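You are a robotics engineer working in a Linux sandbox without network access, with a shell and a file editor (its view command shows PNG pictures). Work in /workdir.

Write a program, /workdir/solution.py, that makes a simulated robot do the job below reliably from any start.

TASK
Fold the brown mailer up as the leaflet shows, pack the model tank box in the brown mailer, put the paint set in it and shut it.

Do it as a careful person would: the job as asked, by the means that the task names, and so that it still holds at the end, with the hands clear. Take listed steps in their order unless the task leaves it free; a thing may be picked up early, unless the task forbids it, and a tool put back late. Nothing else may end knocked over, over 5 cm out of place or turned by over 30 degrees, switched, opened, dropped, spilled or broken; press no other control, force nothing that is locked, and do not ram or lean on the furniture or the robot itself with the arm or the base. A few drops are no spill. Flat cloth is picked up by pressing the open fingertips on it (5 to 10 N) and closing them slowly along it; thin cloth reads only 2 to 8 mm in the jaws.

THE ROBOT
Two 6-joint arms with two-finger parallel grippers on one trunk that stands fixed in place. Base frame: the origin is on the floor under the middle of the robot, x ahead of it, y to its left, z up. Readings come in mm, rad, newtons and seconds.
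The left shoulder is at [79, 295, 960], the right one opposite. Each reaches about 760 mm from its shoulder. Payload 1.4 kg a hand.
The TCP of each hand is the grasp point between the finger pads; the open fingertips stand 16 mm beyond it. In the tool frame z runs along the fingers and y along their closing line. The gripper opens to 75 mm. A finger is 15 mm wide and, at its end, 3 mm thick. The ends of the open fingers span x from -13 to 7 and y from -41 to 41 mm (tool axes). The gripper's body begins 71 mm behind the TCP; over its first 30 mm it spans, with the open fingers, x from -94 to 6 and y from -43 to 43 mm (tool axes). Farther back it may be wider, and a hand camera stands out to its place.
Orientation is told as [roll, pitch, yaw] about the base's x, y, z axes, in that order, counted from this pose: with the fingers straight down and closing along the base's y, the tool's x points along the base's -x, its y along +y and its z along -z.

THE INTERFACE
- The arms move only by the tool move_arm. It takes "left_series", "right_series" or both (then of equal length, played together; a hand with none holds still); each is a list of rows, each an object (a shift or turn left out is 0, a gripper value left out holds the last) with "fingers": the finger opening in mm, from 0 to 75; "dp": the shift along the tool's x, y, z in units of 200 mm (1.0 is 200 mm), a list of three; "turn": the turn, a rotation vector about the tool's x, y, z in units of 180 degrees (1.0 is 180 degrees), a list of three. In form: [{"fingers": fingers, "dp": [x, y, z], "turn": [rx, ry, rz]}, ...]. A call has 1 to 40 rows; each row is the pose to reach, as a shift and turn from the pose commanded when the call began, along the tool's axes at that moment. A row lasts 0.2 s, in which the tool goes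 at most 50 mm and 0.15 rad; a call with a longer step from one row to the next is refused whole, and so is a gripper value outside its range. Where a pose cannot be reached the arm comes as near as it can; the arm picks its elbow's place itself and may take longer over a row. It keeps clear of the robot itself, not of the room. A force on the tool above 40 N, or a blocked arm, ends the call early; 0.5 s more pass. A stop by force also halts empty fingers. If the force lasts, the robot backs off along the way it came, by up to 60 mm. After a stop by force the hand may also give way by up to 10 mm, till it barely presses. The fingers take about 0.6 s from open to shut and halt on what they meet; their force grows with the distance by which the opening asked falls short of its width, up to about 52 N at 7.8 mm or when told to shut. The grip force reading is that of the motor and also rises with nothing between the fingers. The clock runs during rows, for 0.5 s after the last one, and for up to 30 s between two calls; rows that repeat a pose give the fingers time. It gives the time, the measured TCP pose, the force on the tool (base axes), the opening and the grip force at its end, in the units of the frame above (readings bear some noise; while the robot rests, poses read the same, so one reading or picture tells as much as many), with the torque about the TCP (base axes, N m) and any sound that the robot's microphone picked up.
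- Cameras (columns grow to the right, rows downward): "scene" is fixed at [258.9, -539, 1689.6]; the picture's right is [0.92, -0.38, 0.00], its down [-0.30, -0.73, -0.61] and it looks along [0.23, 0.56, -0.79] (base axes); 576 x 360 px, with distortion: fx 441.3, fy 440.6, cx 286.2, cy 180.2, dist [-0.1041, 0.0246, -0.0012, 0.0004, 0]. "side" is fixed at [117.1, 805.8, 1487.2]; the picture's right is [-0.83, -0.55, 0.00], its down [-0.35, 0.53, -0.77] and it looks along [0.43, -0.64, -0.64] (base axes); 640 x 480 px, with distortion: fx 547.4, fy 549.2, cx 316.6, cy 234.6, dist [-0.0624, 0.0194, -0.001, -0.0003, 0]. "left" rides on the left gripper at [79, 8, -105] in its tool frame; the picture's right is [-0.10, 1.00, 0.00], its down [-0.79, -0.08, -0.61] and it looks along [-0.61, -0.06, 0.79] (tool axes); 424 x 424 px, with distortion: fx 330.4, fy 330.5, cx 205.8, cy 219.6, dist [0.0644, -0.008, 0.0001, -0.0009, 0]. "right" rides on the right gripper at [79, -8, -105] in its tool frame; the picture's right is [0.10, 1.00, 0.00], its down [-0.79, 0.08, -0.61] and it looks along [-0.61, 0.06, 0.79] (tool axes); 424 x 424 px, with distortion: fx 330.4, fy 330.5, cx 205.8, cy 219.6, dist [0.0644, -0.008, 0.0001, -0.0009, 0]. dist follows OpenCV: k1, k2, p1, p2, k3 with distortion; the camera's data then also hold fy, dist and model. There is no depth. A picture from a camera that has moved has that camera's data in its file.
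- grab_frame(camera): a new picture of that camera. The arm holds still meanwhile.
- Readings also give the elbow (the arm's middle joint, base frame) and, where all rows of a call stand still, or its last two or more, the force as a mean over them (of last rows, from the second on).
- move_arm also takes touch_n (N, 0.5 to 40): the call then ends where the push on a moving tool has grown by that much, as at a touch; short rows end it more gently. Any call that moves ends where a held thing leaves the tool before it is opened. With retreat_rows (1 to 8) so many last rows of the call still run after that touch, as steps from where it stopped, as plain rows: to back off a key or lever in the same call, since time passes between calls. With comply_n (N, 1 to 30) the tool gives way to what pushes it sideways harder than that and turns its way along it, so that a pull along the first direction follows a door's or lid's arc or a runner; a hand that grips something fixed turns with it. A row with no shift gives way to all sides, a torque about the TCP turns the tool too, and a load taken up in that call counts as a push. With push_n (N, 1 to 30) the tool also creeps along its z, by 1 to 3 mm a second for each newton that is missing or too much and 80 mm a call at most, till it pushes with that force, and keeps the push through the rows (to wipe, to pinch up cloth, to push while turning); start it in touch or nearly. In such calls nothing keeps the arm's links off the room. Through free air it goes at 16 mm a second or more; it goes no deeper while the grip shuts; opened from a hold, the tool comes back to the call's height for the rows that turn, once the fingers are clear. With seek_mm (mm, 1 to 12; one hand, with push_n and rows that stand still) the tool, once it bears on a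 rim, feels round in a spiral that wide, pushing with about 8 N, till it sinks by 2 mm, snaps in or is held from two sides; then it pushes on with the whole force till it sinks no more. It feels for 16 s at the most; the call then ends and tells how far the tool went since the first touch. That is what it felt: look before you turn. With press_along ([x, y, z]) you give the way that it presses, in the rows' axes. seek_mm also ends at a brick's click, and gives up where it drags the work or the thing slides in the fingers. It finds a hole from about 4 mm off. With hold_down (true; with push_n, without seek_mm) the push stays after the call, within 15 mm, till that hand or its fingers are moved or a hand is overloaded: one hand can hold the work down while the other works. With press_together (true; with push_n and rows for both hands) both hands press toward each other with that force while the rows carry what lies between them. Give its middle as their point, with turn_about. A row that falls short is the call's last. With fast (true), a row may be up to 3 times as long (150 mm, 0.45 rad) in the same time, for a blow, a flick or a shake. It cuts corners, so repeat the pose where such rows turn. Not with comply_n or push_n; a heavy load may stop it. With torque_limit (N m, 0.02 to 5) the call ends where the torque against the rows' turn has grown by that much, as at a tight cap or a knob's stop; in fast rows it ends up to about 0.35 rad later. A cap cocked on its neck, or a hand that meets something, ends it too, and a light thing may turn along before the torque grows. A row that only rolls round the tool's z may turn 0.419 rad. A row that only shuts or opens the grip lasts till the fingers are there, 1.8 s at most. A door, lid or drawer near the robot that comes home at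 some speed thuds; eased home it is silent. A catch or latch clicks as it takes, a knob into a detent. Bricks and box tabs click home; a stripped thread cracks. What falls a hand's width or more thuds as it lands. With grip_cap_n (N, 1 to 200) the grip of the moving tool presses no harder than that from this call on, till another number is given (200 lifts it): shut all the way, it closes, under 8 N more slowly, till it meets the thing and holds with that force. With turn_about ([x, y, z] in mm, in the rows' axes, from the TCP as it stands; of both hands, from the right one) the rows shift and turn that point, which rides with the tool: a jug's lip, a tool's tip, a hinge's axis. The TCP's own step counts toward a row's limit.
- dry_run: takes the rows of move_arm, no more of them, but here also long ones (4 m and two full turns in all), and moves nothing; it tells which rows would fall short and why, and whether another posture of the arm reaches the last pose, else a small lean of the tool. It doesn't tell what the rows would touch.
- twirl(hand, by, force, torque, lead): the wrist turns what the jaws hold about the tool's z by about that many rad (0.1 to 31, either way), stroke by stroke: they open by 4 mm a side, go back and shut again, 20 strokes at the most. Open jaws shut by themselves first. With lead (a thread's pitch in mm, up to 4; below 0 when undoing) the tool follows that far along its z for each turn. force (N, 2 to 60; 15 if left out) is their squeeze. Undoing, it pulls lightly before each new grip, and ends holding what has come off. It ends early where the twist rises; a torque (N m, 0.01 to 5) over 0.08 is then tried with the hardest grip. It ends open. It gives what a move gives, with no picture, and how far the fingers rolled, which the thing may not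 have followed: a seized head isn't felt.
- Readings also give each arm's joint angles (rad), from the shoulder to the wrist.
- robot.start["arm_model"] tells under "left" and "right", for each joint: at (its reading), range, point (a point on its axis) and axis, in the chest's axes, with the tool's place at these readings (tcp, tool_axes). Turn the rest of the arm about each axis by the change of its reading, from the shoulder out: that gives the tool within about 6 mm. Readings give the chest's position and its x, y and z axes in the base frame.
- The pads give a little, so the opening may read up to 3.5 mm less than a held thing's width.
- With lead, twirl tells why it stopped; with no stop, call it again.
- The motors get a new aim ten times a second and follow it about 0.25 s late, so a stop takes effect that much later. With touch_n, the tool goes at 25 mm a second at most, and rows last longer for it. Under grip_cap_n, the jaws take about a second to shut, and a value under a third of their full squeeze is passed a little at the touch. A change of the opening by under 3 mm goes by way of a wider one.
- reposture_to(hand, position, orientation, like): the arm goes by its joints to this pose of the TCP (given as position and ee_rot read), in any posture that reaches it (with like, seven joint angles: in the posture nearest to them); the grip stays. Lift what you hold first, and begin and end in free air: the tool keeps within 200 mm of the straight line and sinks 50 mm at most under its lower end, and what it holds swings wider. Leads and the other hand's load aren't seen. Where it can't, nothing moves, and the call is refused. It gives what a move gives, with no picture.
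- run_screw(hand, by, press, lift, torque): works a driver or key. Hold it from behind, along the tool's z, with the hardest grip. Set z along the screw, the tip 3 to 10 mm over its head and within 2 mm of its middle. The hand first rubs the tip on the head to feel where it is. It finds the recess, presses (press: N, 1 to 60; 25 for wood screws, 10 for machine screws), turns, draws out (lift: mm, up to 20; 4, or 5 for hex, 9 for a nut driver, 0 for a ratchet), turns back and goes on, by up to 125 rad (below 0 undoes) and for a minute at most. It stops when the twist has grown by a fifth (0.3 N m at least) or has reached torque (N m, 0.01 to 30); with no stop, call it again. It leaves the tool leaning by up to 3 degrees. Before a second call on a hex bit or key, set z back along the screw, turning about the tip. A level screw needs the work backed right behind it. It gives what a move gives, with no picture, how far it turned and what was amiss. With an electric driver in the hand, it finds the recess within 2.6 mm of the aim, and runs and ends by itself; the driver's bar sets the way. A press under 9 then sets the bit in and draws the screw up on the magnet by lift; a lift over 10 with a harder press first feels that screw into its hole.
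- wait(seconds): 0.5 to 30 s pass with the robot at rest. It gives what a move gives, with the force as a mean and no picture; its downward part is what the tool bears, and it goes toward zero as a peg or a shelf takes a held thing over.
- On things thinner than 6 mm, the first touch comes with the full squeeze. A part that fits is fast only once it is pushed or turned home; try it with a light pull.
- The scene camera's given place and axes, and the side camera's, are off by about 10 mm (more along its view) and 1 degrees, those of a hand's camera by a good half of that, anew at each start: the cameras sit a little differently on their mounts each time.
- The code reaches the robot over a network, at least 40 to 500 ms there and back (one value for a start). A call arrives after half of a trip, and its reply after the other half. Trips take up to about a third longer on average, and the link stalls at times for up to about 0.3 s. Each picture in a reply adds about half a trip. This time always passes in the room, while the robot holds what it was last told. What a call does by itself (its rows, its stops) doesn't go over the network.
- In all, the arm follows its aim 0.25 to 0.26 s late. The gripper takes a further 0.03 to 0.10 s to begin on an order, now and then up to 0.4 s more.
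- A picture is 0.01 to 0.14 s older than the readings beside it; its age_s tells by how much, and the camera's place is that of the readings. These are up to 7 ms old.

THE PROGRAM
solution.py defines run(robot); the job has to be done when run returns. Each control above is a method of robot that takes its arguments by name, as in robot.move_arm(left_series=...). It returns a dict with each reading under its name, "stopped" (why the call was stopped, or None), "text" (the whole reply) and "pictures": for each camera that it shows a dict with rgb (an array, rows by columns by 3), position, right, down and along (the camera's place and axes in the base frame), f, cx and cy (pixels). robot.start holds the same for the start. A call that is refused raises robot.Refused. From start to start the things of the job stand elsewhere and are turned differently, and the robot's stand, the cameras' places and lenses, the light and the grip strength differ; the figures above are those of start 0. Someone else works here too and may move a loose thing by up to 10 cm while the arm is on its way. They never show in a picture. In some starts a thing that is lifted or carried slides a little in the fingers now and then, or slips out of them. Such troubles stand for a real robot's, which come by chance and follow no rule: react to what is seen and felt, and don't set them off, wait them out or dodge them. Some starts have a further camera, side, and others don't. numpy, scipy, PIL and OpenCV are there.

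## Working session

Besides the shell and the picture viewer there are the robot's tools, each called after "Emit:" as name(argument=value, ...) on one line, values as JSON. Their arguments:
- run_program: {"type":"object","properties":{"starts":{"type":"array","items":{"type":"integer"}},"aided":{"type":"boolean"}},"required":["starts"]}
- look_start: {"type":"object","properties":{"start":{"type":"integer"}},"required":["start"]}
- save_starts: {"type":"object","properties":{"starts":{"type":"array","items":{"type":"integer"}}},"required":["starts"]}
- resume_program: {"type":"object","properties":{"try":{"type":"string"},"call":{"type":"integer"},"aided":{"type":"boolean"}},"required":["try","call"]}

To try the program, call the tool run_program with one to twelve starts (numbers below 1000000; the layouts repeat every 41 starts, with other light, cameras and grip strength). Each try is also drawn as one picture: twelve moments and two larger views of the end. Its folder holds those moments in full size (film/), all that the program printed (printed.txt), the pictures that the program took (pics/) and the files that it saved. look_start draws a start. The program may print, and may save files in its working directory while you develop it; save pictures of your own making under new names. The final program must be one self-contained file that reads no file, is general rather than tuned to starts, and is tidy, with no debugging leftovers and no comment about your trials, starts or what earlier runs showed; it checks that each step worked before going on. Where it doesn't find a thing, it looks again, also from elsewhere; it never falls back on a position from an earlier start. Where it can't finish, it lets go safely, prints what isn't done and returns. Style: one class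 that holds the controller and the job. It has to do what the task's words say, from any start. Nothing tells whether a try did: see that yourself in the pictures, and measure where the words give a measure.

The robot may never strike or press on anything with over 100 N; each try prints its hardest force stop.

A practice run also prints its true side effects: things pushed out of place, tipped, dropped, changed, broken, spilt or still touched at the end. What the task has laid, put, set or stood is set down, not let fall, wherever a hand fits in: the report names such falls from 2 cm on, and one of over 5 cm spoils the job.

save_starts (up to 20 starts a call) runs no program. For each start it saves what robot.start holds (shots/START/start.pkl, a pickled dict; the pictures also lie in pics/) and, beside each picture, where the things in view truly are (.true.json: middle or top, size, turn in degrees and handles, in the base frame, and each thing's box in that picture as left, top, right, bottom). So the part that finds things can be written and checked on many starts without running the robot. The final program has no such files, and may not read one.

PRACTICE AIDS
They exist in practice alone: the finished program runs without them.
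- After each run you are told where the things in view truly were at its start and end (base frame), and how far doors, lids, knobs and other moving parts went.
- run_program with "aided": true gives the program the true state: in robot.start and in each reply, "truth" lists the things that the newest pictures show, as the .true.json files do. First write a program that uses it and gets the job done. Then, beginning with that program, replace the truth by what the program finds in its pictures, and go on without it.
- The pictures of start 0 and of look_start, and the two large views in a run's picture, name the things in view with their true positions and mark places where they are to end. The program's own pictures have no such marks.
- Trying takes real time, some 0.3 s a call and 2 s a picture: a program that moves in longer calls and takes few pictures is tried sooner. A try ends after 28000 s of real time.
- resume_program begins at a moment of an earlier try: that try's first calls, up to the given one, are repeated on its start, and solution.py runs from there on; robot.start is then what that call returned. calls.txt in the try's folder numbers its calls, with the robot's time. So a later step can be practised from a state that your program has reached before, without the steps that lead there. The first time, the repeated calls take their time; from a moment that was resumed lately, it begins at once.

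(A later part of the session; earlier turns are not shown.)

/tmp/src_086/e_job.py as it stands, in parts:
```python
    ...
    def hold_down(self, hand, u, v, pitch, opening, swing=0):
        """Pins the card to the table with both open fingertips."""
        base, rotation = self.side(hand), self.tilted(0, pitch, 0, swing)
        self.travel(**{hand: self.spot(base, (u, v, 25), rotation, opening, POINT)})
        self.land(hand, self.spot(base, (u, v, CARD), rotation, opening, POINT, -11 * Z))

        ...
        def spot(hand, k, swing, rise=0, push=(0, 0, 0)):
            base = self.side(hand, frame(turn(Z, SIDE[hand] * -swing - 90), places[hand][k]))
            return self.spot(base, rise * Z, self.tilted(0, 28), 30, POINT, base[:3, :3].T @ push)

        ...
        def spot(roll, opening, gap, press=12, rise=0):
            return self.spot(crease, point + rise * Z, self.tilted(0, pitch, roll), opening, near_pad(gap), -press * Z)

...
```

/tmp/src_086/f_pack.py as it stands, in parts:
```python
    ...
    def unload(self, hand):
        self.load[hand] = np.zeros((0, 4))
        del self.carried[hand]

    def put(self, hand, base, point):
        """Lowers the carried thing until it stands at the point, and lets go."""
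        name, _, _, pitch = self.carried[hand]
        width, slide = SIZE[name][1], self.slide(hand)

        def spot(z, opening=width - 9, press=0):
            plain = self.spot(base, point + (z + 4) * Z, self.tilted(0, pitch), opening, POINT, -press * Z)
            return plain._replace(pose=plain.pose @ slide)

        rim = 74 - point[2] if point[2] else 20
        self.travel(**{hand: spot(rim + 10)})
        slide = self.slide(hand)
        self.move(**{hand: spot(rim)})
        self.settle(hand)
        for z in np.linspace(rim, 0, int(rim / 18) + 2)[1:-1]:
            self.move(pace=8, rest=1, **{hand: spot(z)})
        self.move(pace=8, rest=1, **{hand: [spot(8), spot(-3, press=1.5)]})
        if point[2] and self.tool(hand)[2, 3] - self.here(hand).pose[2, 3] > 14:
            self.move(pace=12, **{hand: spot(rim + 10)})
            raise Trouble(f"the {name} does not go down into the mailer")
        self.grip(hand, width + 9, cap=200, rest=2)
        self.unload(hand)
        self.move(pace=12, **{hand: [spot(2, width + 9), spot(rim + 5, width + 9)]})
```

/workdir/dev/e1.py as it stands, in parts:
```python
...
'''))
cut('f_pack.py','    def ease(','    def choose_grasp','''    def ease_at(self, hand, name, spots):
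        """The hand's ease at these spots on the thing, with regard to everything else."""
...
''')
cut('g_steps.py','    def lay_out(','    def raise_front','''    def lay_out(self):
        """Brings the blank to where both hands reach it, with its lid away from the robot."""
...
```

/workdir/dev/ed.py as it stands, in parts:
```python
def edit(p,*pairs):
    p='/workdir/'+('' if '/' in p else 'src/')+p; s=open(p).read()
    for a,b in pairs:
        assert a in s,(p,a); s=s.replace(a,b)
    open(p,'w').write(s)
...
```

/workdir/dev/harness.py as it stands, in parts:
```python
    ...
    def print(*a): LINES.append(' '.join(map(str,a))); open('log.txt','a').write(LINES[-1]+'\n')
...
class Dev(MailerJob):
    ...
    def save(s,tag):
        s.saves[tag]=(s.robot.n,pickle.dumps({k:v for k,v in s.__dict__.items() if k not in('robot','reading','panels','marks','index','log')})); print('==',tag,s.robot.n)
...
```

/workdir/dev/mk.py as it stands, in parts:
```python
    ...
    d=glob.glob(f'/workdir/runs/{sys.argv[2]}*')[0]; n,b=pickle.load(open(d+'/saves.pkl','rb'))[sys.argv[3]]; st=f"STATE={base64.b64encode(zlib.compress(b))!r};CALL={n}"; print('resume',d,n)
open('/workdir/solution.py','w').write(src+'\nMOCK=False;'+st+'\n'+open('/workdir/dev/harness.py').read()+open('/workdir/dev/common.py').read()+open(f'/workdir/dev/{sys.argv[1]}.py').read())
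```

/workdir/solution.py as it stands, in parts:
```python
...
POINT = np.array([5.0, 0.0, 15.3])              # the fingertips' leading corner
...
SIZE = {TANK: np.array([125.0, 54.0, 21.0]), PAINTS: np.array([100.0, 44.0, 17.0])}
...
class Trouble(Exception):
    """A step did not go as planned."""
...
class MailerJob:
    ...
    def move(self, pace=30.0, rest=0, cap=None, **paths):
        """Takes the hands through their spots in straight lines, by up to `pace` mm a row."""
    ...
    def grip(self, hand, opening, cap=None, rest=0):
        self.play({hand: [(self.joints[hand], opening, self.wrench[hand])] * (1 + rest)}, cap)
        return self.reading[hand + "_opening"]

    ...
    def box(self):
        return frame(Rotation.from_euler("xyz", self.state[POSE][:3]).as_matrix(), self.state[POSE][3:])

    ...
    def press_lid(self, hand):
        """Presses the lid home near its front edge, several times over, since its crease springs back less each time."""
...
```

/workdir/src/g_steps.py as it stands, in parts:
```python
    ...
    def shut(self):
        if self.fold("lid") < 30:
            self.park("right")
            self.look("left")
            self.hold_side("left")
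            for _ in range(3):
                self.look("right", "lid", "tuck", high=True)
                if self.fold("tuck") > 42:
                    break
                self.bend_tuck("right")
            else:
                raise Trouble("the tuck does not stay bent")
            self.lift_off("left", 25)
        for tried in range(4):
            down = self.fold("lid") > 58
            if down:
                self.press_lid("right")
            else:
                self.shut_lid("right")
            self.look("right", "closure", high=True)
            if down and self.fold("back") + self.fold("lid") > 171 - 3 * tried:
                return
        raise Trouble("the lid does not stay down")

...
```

```bash
cd /workdir; cp solution.py /tmp/final_087.py; rm -rf /tmp/src_087; cp -r src /tmp/src_087; ls runs/087_start293 | head; head -5 runs/087_start293/calls.txt; for s in 293 291 295; do echo == $s; grep -n "grab_frame\|grip_cap" runs/087_start$s/calls.txt | wc -l; done; ls runs/087_start293/pics | tail -60 | tr '\n' ' '; sed -n '/    def look(/,/    def [a-z_]*(self/p' src/e_look.py; sed -n '/def lift_back/,/def press_back/p' src/*.py; sed -n '/    def grip(/,/    def travel/p' src/b_arm.py | head -40
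```

```text
calls.txt
film
film.png
pics
printed.txt
solution.py
1 4.8 s move_arm
2 5.0 s grab_frame
3 5.3 s grab_frame
4 5.7 s grab_frame
5 6.1 s grab_frame
== 293
63
== 291
83
== 295
66
262_left.json 262_left.png 270_left.json 270_left.png 279_left.json 279_left.png 297_left.json 297_left.png 310_left.json 310_left.png 328_left.json 328_left.png 330_left.json 330_left.png 340_left.json 340_left.png 344_left.json 344_left.png 355_left.json 355_left.png 357_left.json 357_left.png 375_right.json 375_right.png 377_right.json 377_right.png 389_right.json 389_right.png 391_right.json 391_right.png 401_right.json 401_right.png 403_right.json 403_right.png 419_left.json 419_left.png 421_left.json 421_left.png 429_left.json 429_left.png 435_left.json 435_left.png 450_right.json 450_right.png 452_right.json 452_right.png 463_right.json 463_right.png 468_right.json 468_right.png 471_left.json 471_left.png 477_right.json 477_right.png 489_right.json 489_right.png 506_right.json 506_right.png 518_right.json 518_right.png     def look(self, hand, *folds, high=False):
        """Measures the mailer from the hand's side; if it is not there, searches the table and looks again."""
        shots = []
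        for lofty in (high, True, high):
            if shots:
                self.place(self.search(shots + [self.snap(camera) for camera in self.cameras]), 20)
            point, tilt = ((165, -40, 225), (0, 33, 10)) if lofty else ((120, -20, 110), (0, 10, 10))
            off = SIDE[hand] * ((np.degrees(self.state[POSE][2]) + 270) % 360 - 180)
            base = self.side(hand, frame(turn(Z, SIDE[hand] * np.clip(off, -40, 12) * (abs(off) < 50) - 90), self.box()[:3, 3]))
            self.travel(**{hand: self.within_reach(hand, self.spot(base, point, self.tilted(*tilt), 75))})
            shots.append(self.snap(hand))
            if self.check(shots[-1], *folds):
                return shots[-1]
        raise Trouble("the mailer is not to be seen")

    def calibrate(self):
    def lift_back(self):
        """The right hand lifts the lid by its wing until the back wall's crease has given."""
        def holding(back, lid, force, wing=WING):
            poses = self.supposing(back=back, lid=lid)
            spot = self.spot(self.crease("right wing", -U - Z, poses), self.flap(-12, 33, wing, 1.5)[0],
                             self.tilted(0, 20 - 0.66 * back, wing - 90), 0, far_pad(3))
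            return spot._replace(wrench=np.r_[force * poses[self.index["back"]][:3, 2], 0, 0, 0])

        self.hold_down("left", 68, -8, 39, 52, -12)
        self.move(pace=15, right=[holding(back, min(back / 3, 8), min(1.6, back / 20)) for back in np.linspace(8, 84, 9)])
        self.move(pace=15, right=[holding(82, 8, 1.4, 5), holding(80, 8, 1.2, -18), holding(70, 5, 1, 3), holding(46, 0, 0, 16)])
        self.grip("right", 30, cap=200, rest=2)
        self.move(right=Spot(self.here("right").pose @ frame(position=-45 * Z), 30, np.zeros(6)))
        self.lift_off("left")
        self.expect("back", 42, 10)
        self.expect("right wing", 0, 6)

    def behind_lid(self, degrees, radius=111, pitch=62, force=0, inward=0, along=62, gap=0):
        """The right hand's shut fingers at the outer face of the back wall or the lid, pushing it on and towards its crease."""
        point, onward = self.flap(along, radius, degrees, 2 + gap + 12 * max(0, polar(degrees)[0]))
        return self.spot(self.crease("back", -V), point, self.tilted(-90, pitch), 0, (7, 0, 15),
                         force * onward + inward * np.cross(U, onward))

    def press_back(self, force):
    def grip(self, hand, opening, cap=None, rest=0):
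        self.play({hand: [(self.joints[hand], opening, self.wrench[hand])] * (1 + rest)}, cap)
        return self.reading[hand + "_opening"]

    # ------------------------------------------------------------------ keeping clear

    @staticmethod
    def hull(hand, opening):
        """Balls (x, y, z, radius) in tool axes that make up the hand."""
        rows = [(14, -3, 1.5), (5, -11, 2.5), (-4, -18, 3), (-16, -25, 4), (-30, -33, 5.5), (-45, -45, 7.5), (-62, -70, 10)]
        balls = [(x, side * (opening / 2 + r), z, r) for z, far, r in rows for side in (-1, 1)
                 for x in np.linspace(far, 7 - r, 2 + int(-far / 12))]
        balls += [(x, y, -86, 15) for x in np.linspace(-79, -9, 5) for y in (-28, -9, 9, 28)]
        balls += [(-44, 0, z, 35) for z in (-130, -160, -190)]
        balls += [(x, -8 * SIDE[hand], -105, r) for x, r in ((15, 12), (35, 12), (55, 12), (82, 24))]
        return np.array(balls, float)

    def balls(self, hand, joints, opening):
        """The hand, wrist and forearm as balls in the base frame."""
        tool, axes, points = self.true_chain(hand, joints)
        hull = np.vstack([self.load[hand], self.hull(hand, opening)])
        wrist = points[4] - axes[4] * ((points[4] - points[3]) @ axes[4])
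        arm = [np.r_[wrist + axes[4] * d, 35] for d in (-67, -33, 0, 33, 67)] + [np.r_[points[3], 54]]
        arm += [np.r_[points[3] + (points[2] - points[3]) * part, 32] for part in np.linspace(0.2, 1, 6)]
        return np.vstack([np.c_[carry(tool, hull[:, :3]), hull[:, 3]], arm])

    def card_gaps(self, balls):
        """For each panel, how far the nearest ball is from it."""
        gaps = []
        for panel, pose in zip(self.panels, self.panel_poses()):
            local = carry(inverse(pose), balls[:, :3])
            beside = np.maximum((local[:, :2] @ panel.normals.T - panel.limits).max(1), 0)
            gaps.append((np.hypot(beside, local[:, 2] - CARD / 2) - balls[:, 3]).min() - CARD / 2)
        return np.array(gaps)

    def room_gap(self, balls):
        """How far the balls are from the robot's own body and from the things that stand about."""
        gaps = []
        things = [(pose @ frame(position=SIZE[name] * Z / 2), SIZE[name] / 2) for name, pose in self.things.items()]
        for pose, half in self.obstacles + things + [(frame(position=middle), half) for middle, half in BODY]:
```

View /workdir/runs/087_start294/film.png

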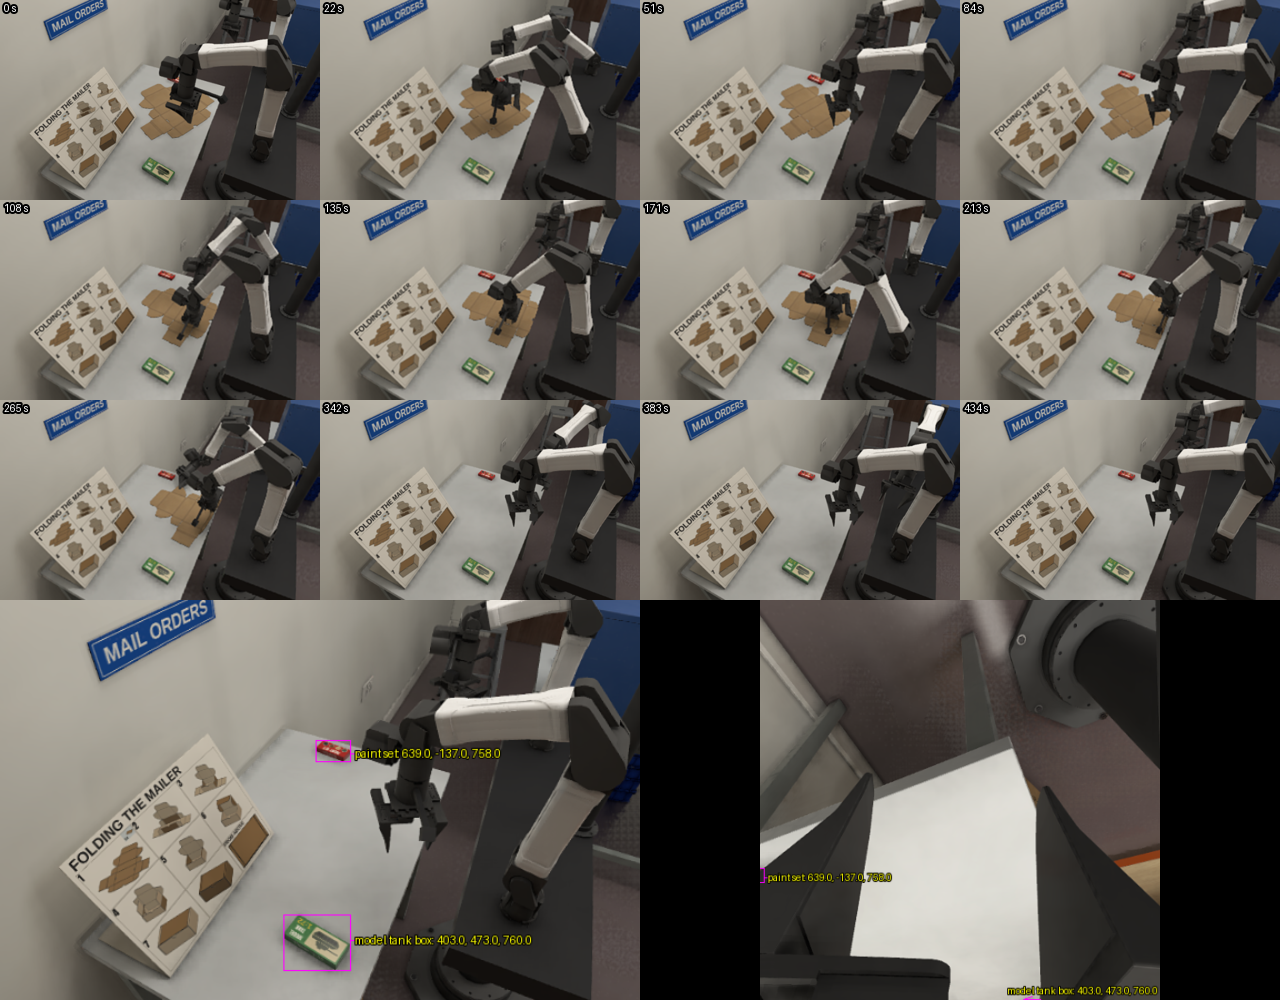

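```bash
cd /workdir; sed -n '/def press_back/,/def nudge_back/p' src/*.py | head -50; sed -n '/def hold_down/,/^    def [a-gi-z]/p' src/e_job.py | head -24; sed -n '/def hold_front/,/def drop_front/p' src/*.py | head -50; for s in 293 295; do echo == $s; ls runs/087_start$s/pics | grep png | tr '\n' ' ' | tail -c 420; echo; done; sed -n '325,362p' runs/087_start293/calls.txt | tr '\n' ';'
python - <<'E'
from PIL import Image
import glob
def sheet(s,lo,hi):
    fs=[f for f in sorted(glob.glob(f'runs/087_start{s}/pics/*.png')) if lo<=int(f.split('/')[-1][:3])<=hi]
    print(s,[f.split('/')[-1] for f in fs]); return [Image.open(f).resize((300,300)) for f in fs]
rows=[sheet(293,328,357)[:6], sheet(294,180,230)[:6], sheet(292,520,700)[:6],sheet(292,520,700)[6:12]]
im=Image.new('RGB',(1800,1200))
for r,row in enumerate(rows):
    for c,i in enumerate(row): im.paste(i,(c*300,r*300))
im.save('/tmp/s.png')
E
```

```text
    def press_back(self, force):
        """Pushes the back wall over and presses it far down, so that it springs back to nearly upright."""
        start = self.fold("back")
        self.hold_down("left", 165, 0, 41, 75)
        beside = self.behind_lid(start, 128, 72, along=155, gap=14)
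        self.travel(right=beside._replace(pose=frame(position=30 * Z) @ beside.pose))
        self.move(pace=15, right=[beside, self.behind_lid(start, 128, 72, along=70, gap=14)])
        self.move(pace=12, right=[self.behind_lid(*row) for row in np.linspace((start, 128, 72, 0, 0, 70), (100, 114, 64, 2.3, 1.5, 64), 6)])
        down = [(116, 110, 58, 2.6, 1.5), (130, 100, 50, 3, 1.5), (138, 80, 42, 3.8, 2.5), (144, 60, 35, 7, 3.5), (150, 52, 35, 13, 4.5)]
        self.move(pace=10, right=[self.behind_lid(*row) for row in down])
        if self.tool("right")[2, 3] < self.here("right").pose[2, 3] - 10:
            self.leave("right", self.here("right", 110 * Z - 30 * self.box()[:3, 1]))
            raise Trouble("the right hand slipped off the back wall")
        for extra in (-6, -3, 0):
            self.move(pace=10, rest=1, right=self.behind_lid(154, 51, 35, force + extra, 0.34 * (force + extra)))
        up = [(146, 52, 35, 6, 2), (138, 55, 38, 2.5, 1), (125, 58, 45, 1.5), (110, 66, 54, 0.8), (95, 72, 62), (80, 75, 62),
              (80, 85, 62, 0, 0, 150, 10)]
        self.move(pace=12, right=[self.behind_lid(*row) for row in up])
        self.lift_off("left")
        self.expect("back", 86, 6)
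        for hand in HANDS:
            self.expect(f"{hand} back ear", -20, 10)

    def nudge_back(self):
    def hold_down(self, hand, u, v, pitch, opening, swing=0):
        """Pins the card to the table with both open fingertips."""
        base, rotation = self.side(hand), self.tilted(0, pitch, 0, swing)
        self.travel(**{hand: self.spot(base, (u, v, 25), rotation, opening, POINT)})
        self.land(hand, self.spot(base, (u, v, CARD), rotation, opening, POINT, -11 * Z))

    def ease(self, hand, spots, clear_of=slice(2, 3)):
    def hold_front(self, hand):
        """Stands the front wall upright between the fingers, which from then on hold the whole mailer."""
        self.travel(**{hand: self.on_front(hand, 52, 52, rise=75)})
        self.move(pace=15, **{hand: self.on_front(hand, 52, 52, rise=15)})
        self.settle(hand)
        press = 6 if self.fold(hand + " outer") < 45 else 0
        self.move(pace=8, rest=1, **{hand: self.on_front(hand, 52, 52, rise=-press / 2)})
        self.move(pace=4, cap=200, rest=3, **{hand: [self.on_front(hand, gap, gap, press) for gap in (52, 40, 30, 20, 12)]
                                              + [self.on_front(hand, press=press)]})
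        self.check_grip(hand, "the front wall")
        self.expect("front", 90, 2)

    def carry_to(self, hand, target):
        """The hand that holds the front wall slides the mailer to the target."""
        self.move(**{hand: self.on_front(hand, rise=3)})
        self.place(target, 5)
        self.move(pace=15, **{hand: self.on_front(hand, rise=3)})
        self.settle(hand)
        self.set_down(hand)

    def set_down(self, hand):
        """The hand that holds the front wall presses the mailer on the table."""
        self.move(pace=8, rest=1, **{hand: self.on_front(hand, rise=-4)})
        self.move(rest=1, **{hand: self.on_front(hand, press=6)})

    def drop_front(self, hand):
== 293
ng 254_left.png 262_left.png 270_left.png 279_left.png 297_left.png 310_left.png 328_left.png 330_left.png 340_left.png 344_left.png 355_left.png 357_left.png 375_right.png 377_right.png 389_right.png 391_right.png 401_right.png 403_right.png 419_left.png 421_left.png 429_left.png 435_left.png 450_right.png 452_right.png 463_right.png 468_right.png 471_left.png 477_right.png 489_right.png 506_right.png 518_right.png 
== 295
ng 280_left.png 287_left.png 296_left.png 303_left.png 322_left.png 332_left.png 351_left.png 353_left.png 365_left.png 368_left.png 379_left.png 381_left.png 399_right.png 401_right.png 413_right.png 415_right.png 425_right.png 427_right.png 444_left.png 446_left.png 455_left.png 460_left.png 475_right.png 477_right.png 488_right.png 493_right.png 496_left.png 502_right.png 514_right.png 528_right.png 539_right.png 
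325 627.3 s move_arm;326 629.0 s move_arm;327 631.3 s move_arm;328 633.4 s move_arm;329 633.6 s grab_frame;330 637.8 s move_arm;331 638.0 s grab_frame;332 640.5 s move_arm;333 641.6 s move_arm;334 642.5 s move_arm;335 643.6 s move_arm;336 645.1 s move_arm;337 646.0 s move_arm;338 646.9 s move_arm;339 648.8 s move_arm;340 650.5 s move_arm;341 652.2 s move_arm;342 652.4 s grab_frame;343 660.4 s move_arm;344 660.6 s grab_frame;345 661.7 s move_arm;346 662.6 s move_arm;347 663.5 s move_arm;348 665.0 s move_arm;349 666.5 s move_arm;350 668.2 s move_arm;351 669.7 s move_arm;352 671.6 s move_arm;353 674.1 s move_arm;354 674.3 s grab_frame;355 677.1 s move_arm;356 677.3 s grab_frame;357 678.6 s move_arm;358 681.5 s move_arm;359 683.0 s move_arm;360 683.9 s move_arm;361 684.8 s move_arm;362 686.1 s move_arm;293 ['328_left.png', '330_left.png', '340_left.png', '344_left.png', '355_left.png', '357_left.png']
294 ['199_right.png', '200_scene.png', '201_side.png', '203_right.png', '204_scene.png', '205_side.png', '207_right.png', '216_right.png', '217_scene.png', '218_side.png', '220_right.png', '221_scene.png', '222_side.png', '224_right.png']
292 ['520_left.png', '529_right.png', '538_right.png', '552_right.png', '566_right.png', '582_right.png', '598_right.png', '599_scene.png', '600_side.png', '602_right.png', '603_scene.png', '604_side.png', '606_right.png', '614_right.png', '615_scene.png', '616_side.png', '618_right.png', '619_scene.png', '620_side.png', '622_right.png', '630_right.png', '631_scene.png', '632_side.png', '634_right.png', '635_scene.png', '636_side.png', '638_right.png', '646_right.png', '647_scene.png', '648_side.png', '650_right.png', '651_scene.png', '652_side.png', '654_right.png']
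292 ['520_left.png', '529_right.png', '538_right.png', '552_right.png', '566_right.png', '582_right.png', '598_right.png', '599_scene.png', '600_side.png', '602_right.png', '603_scene.png', '604_side.png', '606_right.png', '614_right.png', '615_scene.png', '616_side.png', '618_right.png', '619_scene.png', '620_side.png', '622_right.png', '630_right.png', '631_scene.png', '632_side.png', '634_right.png', '635_scene.png', '636_side.png', '638_right.png', '646_right.png', '647_scene.png', '648_side.png', '650_right.png', '651_scene.png', '652_side.png', '654_right.png']
```

View /tmp/s.png

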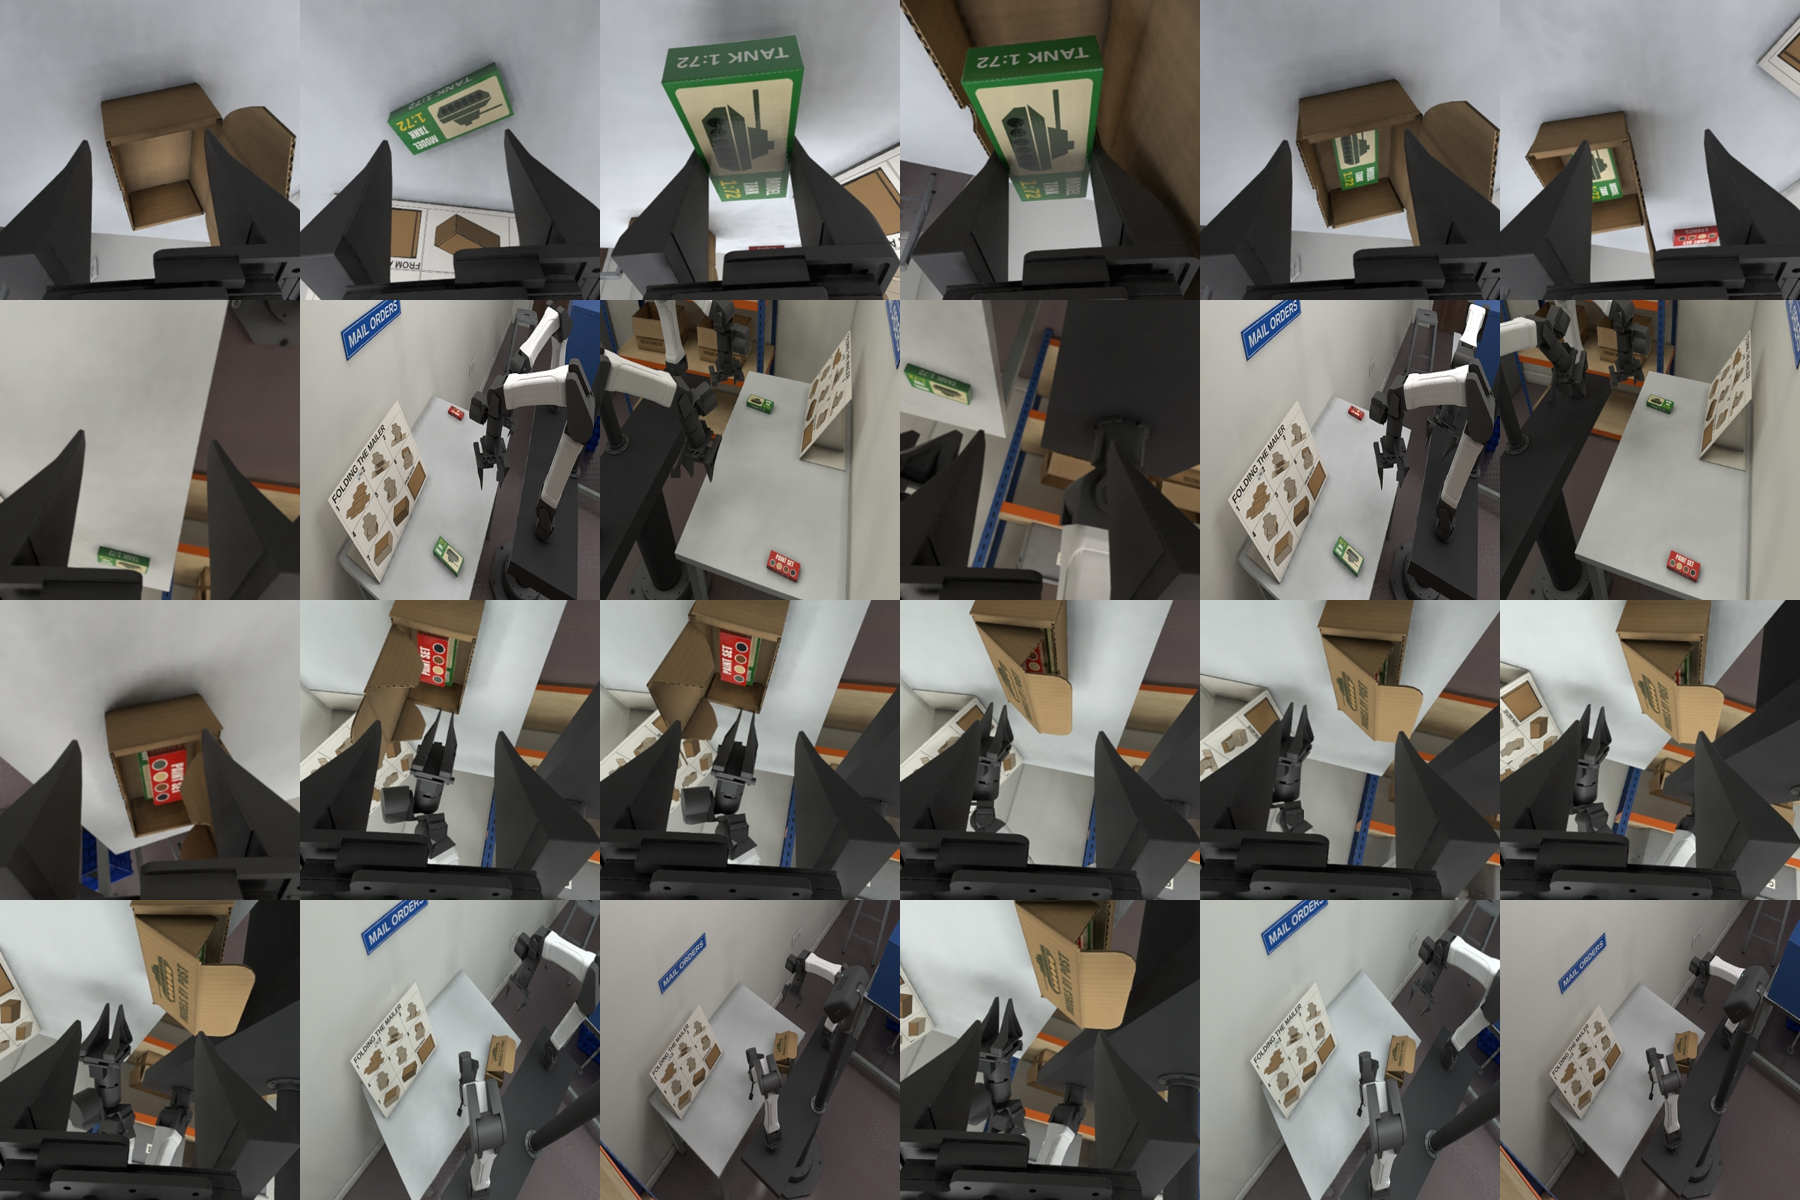

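```bash
cd /workdir; cat > /tmp/e2.py <<'E'
import sys; sys.path.insert(0,'/workdir/dev')
from ed import *
edit('f_pack.py',('''        self.grip(hand, width + 9, cap=200, rest=2)
        self.unload(hand)
        self.move(pace=12, **{hand: [spot(2, width + 9), spot(rim + 5, width + 9)]})
''','''        # Wide open, the fingers would wedge between the walls: they open a little, and narrow again just above the thing.
        for slack, above in ((5.5, 7), (4, 11)):
            self.grip(hand, width + slack, cap=200, rest=2)
            self.move(pace=6, rest=1, **{hand: [spot(2, width + slack), spot(SIZE[name][2] + above, width + slack)]})
            if self.grip(hand, width - 9, cap=22, rest=6) < width - 5.5:
                break
            self.move(pace=8, rest=1, **{hand: [spot(8), spot(-3, press=1.5)]})
        else:
            self.grip(hand, width + 5, cap=200, rest=2)
        self.unload(hand)
        self.move(pace=12, cap=200, **{hand: spot(rim + 5, self.opening[hand])})
'''))
edit('e_job.py',('def hold_down(self, hand, u, v, pitch, opening, swing=0):','def hold_down(self, hand, u, v, pitch, opening, swing=0, force=11):'),
('rotation, opening, POINT, -11 * Z))\n\n    def ease','rotation, opening, POINT, -force * Z))\n\n    def ease'))
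import glob
for f in glob.glob('/workdir/src/*.py'):
    s=open(f).read()
    if 'self.hold_down("left", 165, 0, 41, 75)' in s:
        open(f,'w').write(s.replace('self.hold_down("left", 165, 0, 41, 75)','self.hold_down("left", 165, 0, 41, 75, force=13.5)'))
edit('g_steps.py',('''                self.press_lid("right")
            else:
''','''                self.press_lid("right")
            elif self.box()[0, 3] < self.edge + 15:
                raise Trouble("the mailer has slid too near the table's edge")
            else:
'''))
E
python /tmp/e2.py; python dev/mk.py t1; timeout 60 sh dev/go.sh t1 | grep -v "^[a-z_]*:[0-9]" | tail -5; python dev/mk.py final; python -c "import solution"; diff /tmp/final_087.py solution.py | grep -c '^>'
```

```text
  pull model [320. 364.]
The mailer is folded, packed and shut.
15
```

Emit:
run_program(starts=[332,334,333,335,297,298,299,300,302,303])

```text
start 332: the program ran to its end; ended at 864 s after 472 calls; force stops 0; side effects: none; picture: runs/088_start332/film.png
truly, at the start (base frame, mm): brown mailer middle [454.0, -48.0, 751.0], turned -87.0 degrees; model tank box middle [373.0, 231.0, 760.0], turned 65.0 degrees; brown mailer inside top [458.0, -48.0, 753.0], turned -87.0 degrees; paint set middle [659.0, -290.0, 758.0], turned 70.0 degrees; brown mailer right front ear middle [380.0, -160.0, 751.0], turned to -0.0 degrees (shut 90.0, open 0.0); brown mailer right wall top middle [462.0, -201.0, 751.0], turned to -0.0 degrees (shut 90.0, open 0.0); brown mailer right outer wall middle [461.0, -167.0, 751.0], turned to -0.0 degrees (shut 90.0, open 0.0); brown mailer right inner wall middle [464.0, -234.0, 751.0], turned to -0.0 degrees (shut 90.0, open 0.0); brown mailer front wall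 middle [373.0, -53.0, 751.0], turned to 0.0 degrees (shut 90.0, open 0.0); brown mailer left front ear middle [368.0, 55.0, 751.0], turned to -0.0 degrees (shut 90.0, open 0.0); brown mailer right back ear middle [540.0, -151.0, 751.0], turned to 0.0 degrees (shut 90.0, open 0.0); brown mailer left outer wall middle [448.0, 70.0, 751.0], turned to -0.0 degrees (shut 90.0, open 0.0); brown mailer left wall top middle [446.0, 104.0, 751.0], turned to -0.0 degrees (shut 90.0, open 0.0); brown mailer left inner wall middle [444.0, 137.0, 751.0], turned to -0.0 degrees (shut 90.0, open 0.0); brown mailer back wall middle [536.0, -44.0, 751.0], turned to -0.0 degrees (shut 90.0, open 0.0); brown mailer right lid wing middle [622.0, -139.0, 751.0], turned to 0.0 degrees (shut 90.0, open 0.0)
truly, at the end (base frame, mm): brown mailer middle [377.0, -44.0, 751.0], turned -99.0 degrees; model tank box middle [381.0, -41.0, 763.0], turned -98.0 degrees; brown mailer inside top [381.0, -45.0, 753.0], turned -99.0 degrees; paint set middle [381.0, -48.0, 782.0], turned 81.0 degrees; brown mailer right wall top middle [365.0, -128.0, 813.0], turned to 84.8 degrees (shut 90.0, open 0.0); brown mailer right outer wall middle [364.0, -132.0, 782.0], turned to 89.6 degrees (shut 90.0, open 0.0); brown mailer right front ear middle [335.0, -124.0, 781.0], turned to 89.4 degrees (shut 90.0, open 0.0); brown mailer right inner wall middle [365.0, -124.0, 783.0], turned to 94.5 degrees (shut 90.0, open 0.0); brown mailer right lid wing middle [367.0, -120.0, 788.0], turned to 91.6 degrees (shut 90.0, open 0.0); brown mailer right back ear middle [393.0, -132.0, 780.0], turned to 89.5 degrees (shut 90.0, open 0.0); brown mailer lid middle [377.0, -44.0, 810.0], turned to 91.4 degrees (shut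 90.0, open 0.0); brown mailer left wall top middle [390.0, 40.0, 813.0], turned to 88.8 degrees (shut 90.0, open 0.0); brown mailer left front ear middle [361.0, 45.0, 781.0], turned to 89.4 degrees (shut 90.0, open 0.0); brown mailer front wall middle [326.0, -36.0, 782.0], turned to 89.0 degrees (shut 90.0, open 0.0); brown mailer tuck flap middle [329.0, -37.0, 781.0], turned to 88.1 degrees (shut 90.0, open 0.0); brown mailer left outer wall middle [390.0, 44.0, 782.0], turned to 89.5 degrees (shut 90.0, open 0.0)
truly, parts that move: brown mailer right front ear turns from 90 (shut) to 0 (open) degrees: -0 at the start, -0 to 167.2 on the way, 89.4 at the end; brown mailer right wall top turns from 90 (shut) to 0 (open) degrees: -0 at the start, -0 to 89.3 on the way, 84.8 at the end; brown mailer right outer wall turns from 90 (shut) to 0 (open) degrees: -0 at the start, -0 to 90.4 on the way, 89.6 at the end; brown mailer right inner wall turns from 90 (shut) to 0 (open) degrees: -0 at the start, -0 to 112.3 on the way, 94.5 at the end; brown mailer front wall turns from 90 (shut) to 0 (open) degrees: 0 at the start, 0 to 130.4 on the way, 89 at the end; brown mailer left front ear turns from 90 (shut) to 0 (open) degrees: -0 at the start, -1.2 to 167.4 on the way, 89.4 at the end; brown mailer right back ear turns from 90 (shut) to 0 (open) degrees: 0 at the start, -35.3 to 172 on the way, 89.5 at the end; brown mailer left outer wall turns from 90 (shut) to 0 (open) degrees: -0 at the start, -0 to 90.4 on the way, 89.5 at the end
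The mailer is folded, packed and shut.

start 334: the program ran to its end; ended at 879 s after 491 calls; force stops 0; side effects: none; picture: runs/088_start334/film.png
truly, at the start (base frame, mm): brown mailer middle [359.0, -21.0, 751.0], turned -83.0 degrees; model tank box middle [369.0, 354.0, 760.0], turned -59.0 degrees; brown mailer inside top [363.0, -20.0, 753.0], turned -83.0 degrees; paint set middle [631.0, -86.0, 758.0], turned -169.0 degrees; brown mailer left inner wall middle [338.0, 164.0, 751.0], turned to -0.0 degrees (shut 90.0, open 0.0); brown mailer left wall top middle [342.0, 131.0, 751.0], turned to -0.0 degrees (shut 90.0, open 0.0); brown mailer left outer wall middle [346.0, 97.0, 751.0], turned to 0.0 degrees (shut 90.0, open 0.0); brown mailer left back ear middle [427.0, 95.0, 751.0], turned to 0.0 degrees (shut 90.0, open 0.0); brown mailer left front ear middle [267.0, 77.0, 751.0], turned to -0.0 degrees (shut 90.0, open 0.0); brown mailer left lid wing middle [510.0, 96.0, 751.0], turned to 0.0 degrees (shut 90.0, open 0.0); brown mailer back wall middle [441.0, -12.0, 751.0], turned to -0.0 degrees (shut 90.0, open 0.0); brown mailer front wall middle [278.0, -30.0, 751.0], turned to 0.0 degrees (shut 90.0, open 0.0); mailer leaflet middle [587.0, 417.0, 883.0], turned -94.0 degrees; brown mailer right inner wall middle [381.0, -206.0, 751.0], turned to -0.0 degrees (shut 90.0, open 0.0); brown mailer lid middle [521.0, -2.0, 751.0], turned to -0.0 degrees (shut 90.0, open 0.0); brown mailer right wall top middle [377.0, -173.0, 751.0], turned to -0.0 degrees (shut 90.0, open 0.0)
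truly, at the end (base frame, mm): brown mailer middle [369.0, -27.0, 751.0], turned -98.0 degrees; model tank box middle [370.0, -23.0, 763.0], turned -98.0 degrees; brown mailer inside top [373.0, -27.0, 753.0], turned -98.0 degrees; paint set middle [370.0, -35.0, 782.0], turned -97.0 degrees; brown mailer right wall top middle [358.0, -111.0, 813.0], turned to 85.0 degrees (shut 90.0, open 0.0); brown mailer right front ear middle [327.0, -107.0, 782.0], turned to 89.4 degrees (shut 90.0, open 0.0); brown mailer right outer wall middle [357.0, -114.0, 782.0], turned to 89.6 degrees (shut 90.0, open 0.0); brown mailer right inner wall middle [358.0, -107.0, 783.0], turned to 94.3 degrees (shut 90.0, open 0.0); brown mailer right lid wing middle [360.0, -102.0, 789.0], turned to 91.2 degrees (shut 90.0, open 0.0); brown mailer right back ear middle [386.0, -115.0, 780.0], turned to 89.5 degrees (shut 90.0, open 0.0); brown mailer left wall top middle [381.0, 58.0, 813.0], turned to 87.9 degrees (shut 90.0, open 0.0); brown mailer left outer wall middle [381.0, 61.0, 782.0], turned to 89.5 degrees (shut 90.0, open 0.0); brown mailer left inner wall middle [380.0, 54.0, 783.0], turned to 91.4 degrees (shut 90.0, open 0.0); brown mailer left lid wing middle [380.0, 49.0, 789.0], turned to 91.3 degrees (shut 90.0, open 0.0); brown mailer left back ear middle [409.0, 54.0, 780.0], turned to 89.5 degrees (shut 90.0, open 0.0); brown mailer lid middle [369.0, -27.0, 811.0], turned to 90.6 degrees (shut 90.0, open 0.0)
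truly, parts that move: brown mailer left inner wall turns from 90 (shut) to 0 (open) degrees: -0 at the start, -0 to 111.7 on the way, 91.4 at the end; brown mailer left wall top turns from 90 (shut) to 0 (open) degrees: -0 at the start, -0.5 to 95.9 on the way, 87.9 at the end; brown mailer left outer wall turns from 90 (shut) to 0 (open) degrees: 0 at the start, 0 to 90.1 on the way, 89.5 at the end; brown mailer left back ear turns from 90 (shut) to 0 (open) degrees: 0 at the start, -33.9 to 172 on the way, 89.5 at the end; brown mailer left front ear turns from 90 (shut) to 0 (open) degrees: -0 at the start, -1.3 to 167.3 on the way, 89.4 at the end; brown mailer left lid wing turns from 90 (shut) to 0 (open) degrees: 0 at the start, 0 to 172 on the way, 91.3 at the end; brown mailer back wall turns from 90 (shut) to 0 (open) degrees: -0 at the start, -0.1 to 151.2 on the way, 91.2 at the end; brown mailer front wall turns from 90 (shut) to 0 (open) degrees: 0 at the start, 0 to 129.8 on the way, 85.8 at the end
The mailer is folded, packed and shut.

start 333: the program ran to its end; ended at 1163 s after 546 calls; force stops 0; side effects: none; picture: runs/088_start333/film.png
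truly, at the start (base frame, mm): brown mailer middle [470.0, -118.0, 751.0], turned -70.0 degrees; model tank box middle [468.0, 260.0, 760.0], turned -98.0 degrees; brown mailer inside top [474.0, -116.0, 753.0], turned -70.0 degrees; paint set middle [662.0, -249.0, 758.0], turned 88.0 degrees; brown mailer right front ear middle [431.0, -246.0, 751.0], turned to -0.0 degrees (shut 90.0, open 0.0); brown mailer right inner wall middle [533.0, -292.0, 751.0], turned to -0.0 degrees (shut 90.0, open 0.0); brown mailer right wall top middle [522.0, -261.0, 751.0], turned to -0.0 degrees (shut 90.0, open 0.0); mailer leaflet middle [674.0, 294.0, 883.0], turned -86.0 degrees; brown mailer right outer wall middle [511.0, -230.0, 751.0], turned to -0.0 degrees (shut 90.0, open 0.0); brown mailer left inner wall middle [407.0, 57.0, 751.0], turned to -0.0 degrees (shut 90.0, open 0.0)
truly, at the end (base frame, mm): brown mailer middle [394.0, -100.0, 751.0], turned -99.0 degrees; model tank box middle [394.0, -95.0, 763.0], turned 82.0 degrees; brown mailer inside top [398.0, -100.0, 753.0], turned -99.0 degrees; paint set middle [398.0, -101.0, 782.0], turned -99.0 degrees; brown mailer right wall top middle [381.0, -184.0, 813.0], turned to 85.1 degrees (shut 90.0, open 0.0); brown mailer right front ear middle [351.0, -179.0, 781.0], turned to 89.4 degrees (shut 90.0, open 0.0); brown mailer right outer wall middle [380.0, -187.0, 782.0], turned to 89.6 degrees (shut 90.0, open 0.0); brown mailer right inner wall middle [381.0, -180.0, 783.0], turned to 94.2 degrees (shut 90.0, open 0.0); brown mailer right lid wing middle [383.0, -174.0, 788.0], turned to 93.7 degrees (shut 90.0, open 0.0); brown mailer right back ear middle [409.0, -188.0, 780.0], turned to 89.5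 degrees (shut 90.0, open 0.0); brown mailer lid middle [394.0, -100.0, 810.0], turned to 91.5 degrees (shut 90.0, open 0.0); brown mailer front wall middle [342.0, -92.0, 782.0], turned to 87.8 degrees (shut 90.0, open 0.0); brown mailer tuck flap middle [345.0, -92.0, 781.0], turned to 88.1 degrees (shut 90.0, open 0.0); brown mailer back wall middle [444.0, -107.0, 782.0], turned to 91.2 degrees (shut 90.0, open 0.0); brown mailer left wall top middle [407.0, -15.0, 812.0], turned to 94.5 degrees (shut 90.0, open 0.0); brown mailer left lid wing middle [407.0, -25.0, 788.0], turned to 92.2 degrees (shut 90.0, open 0.0)
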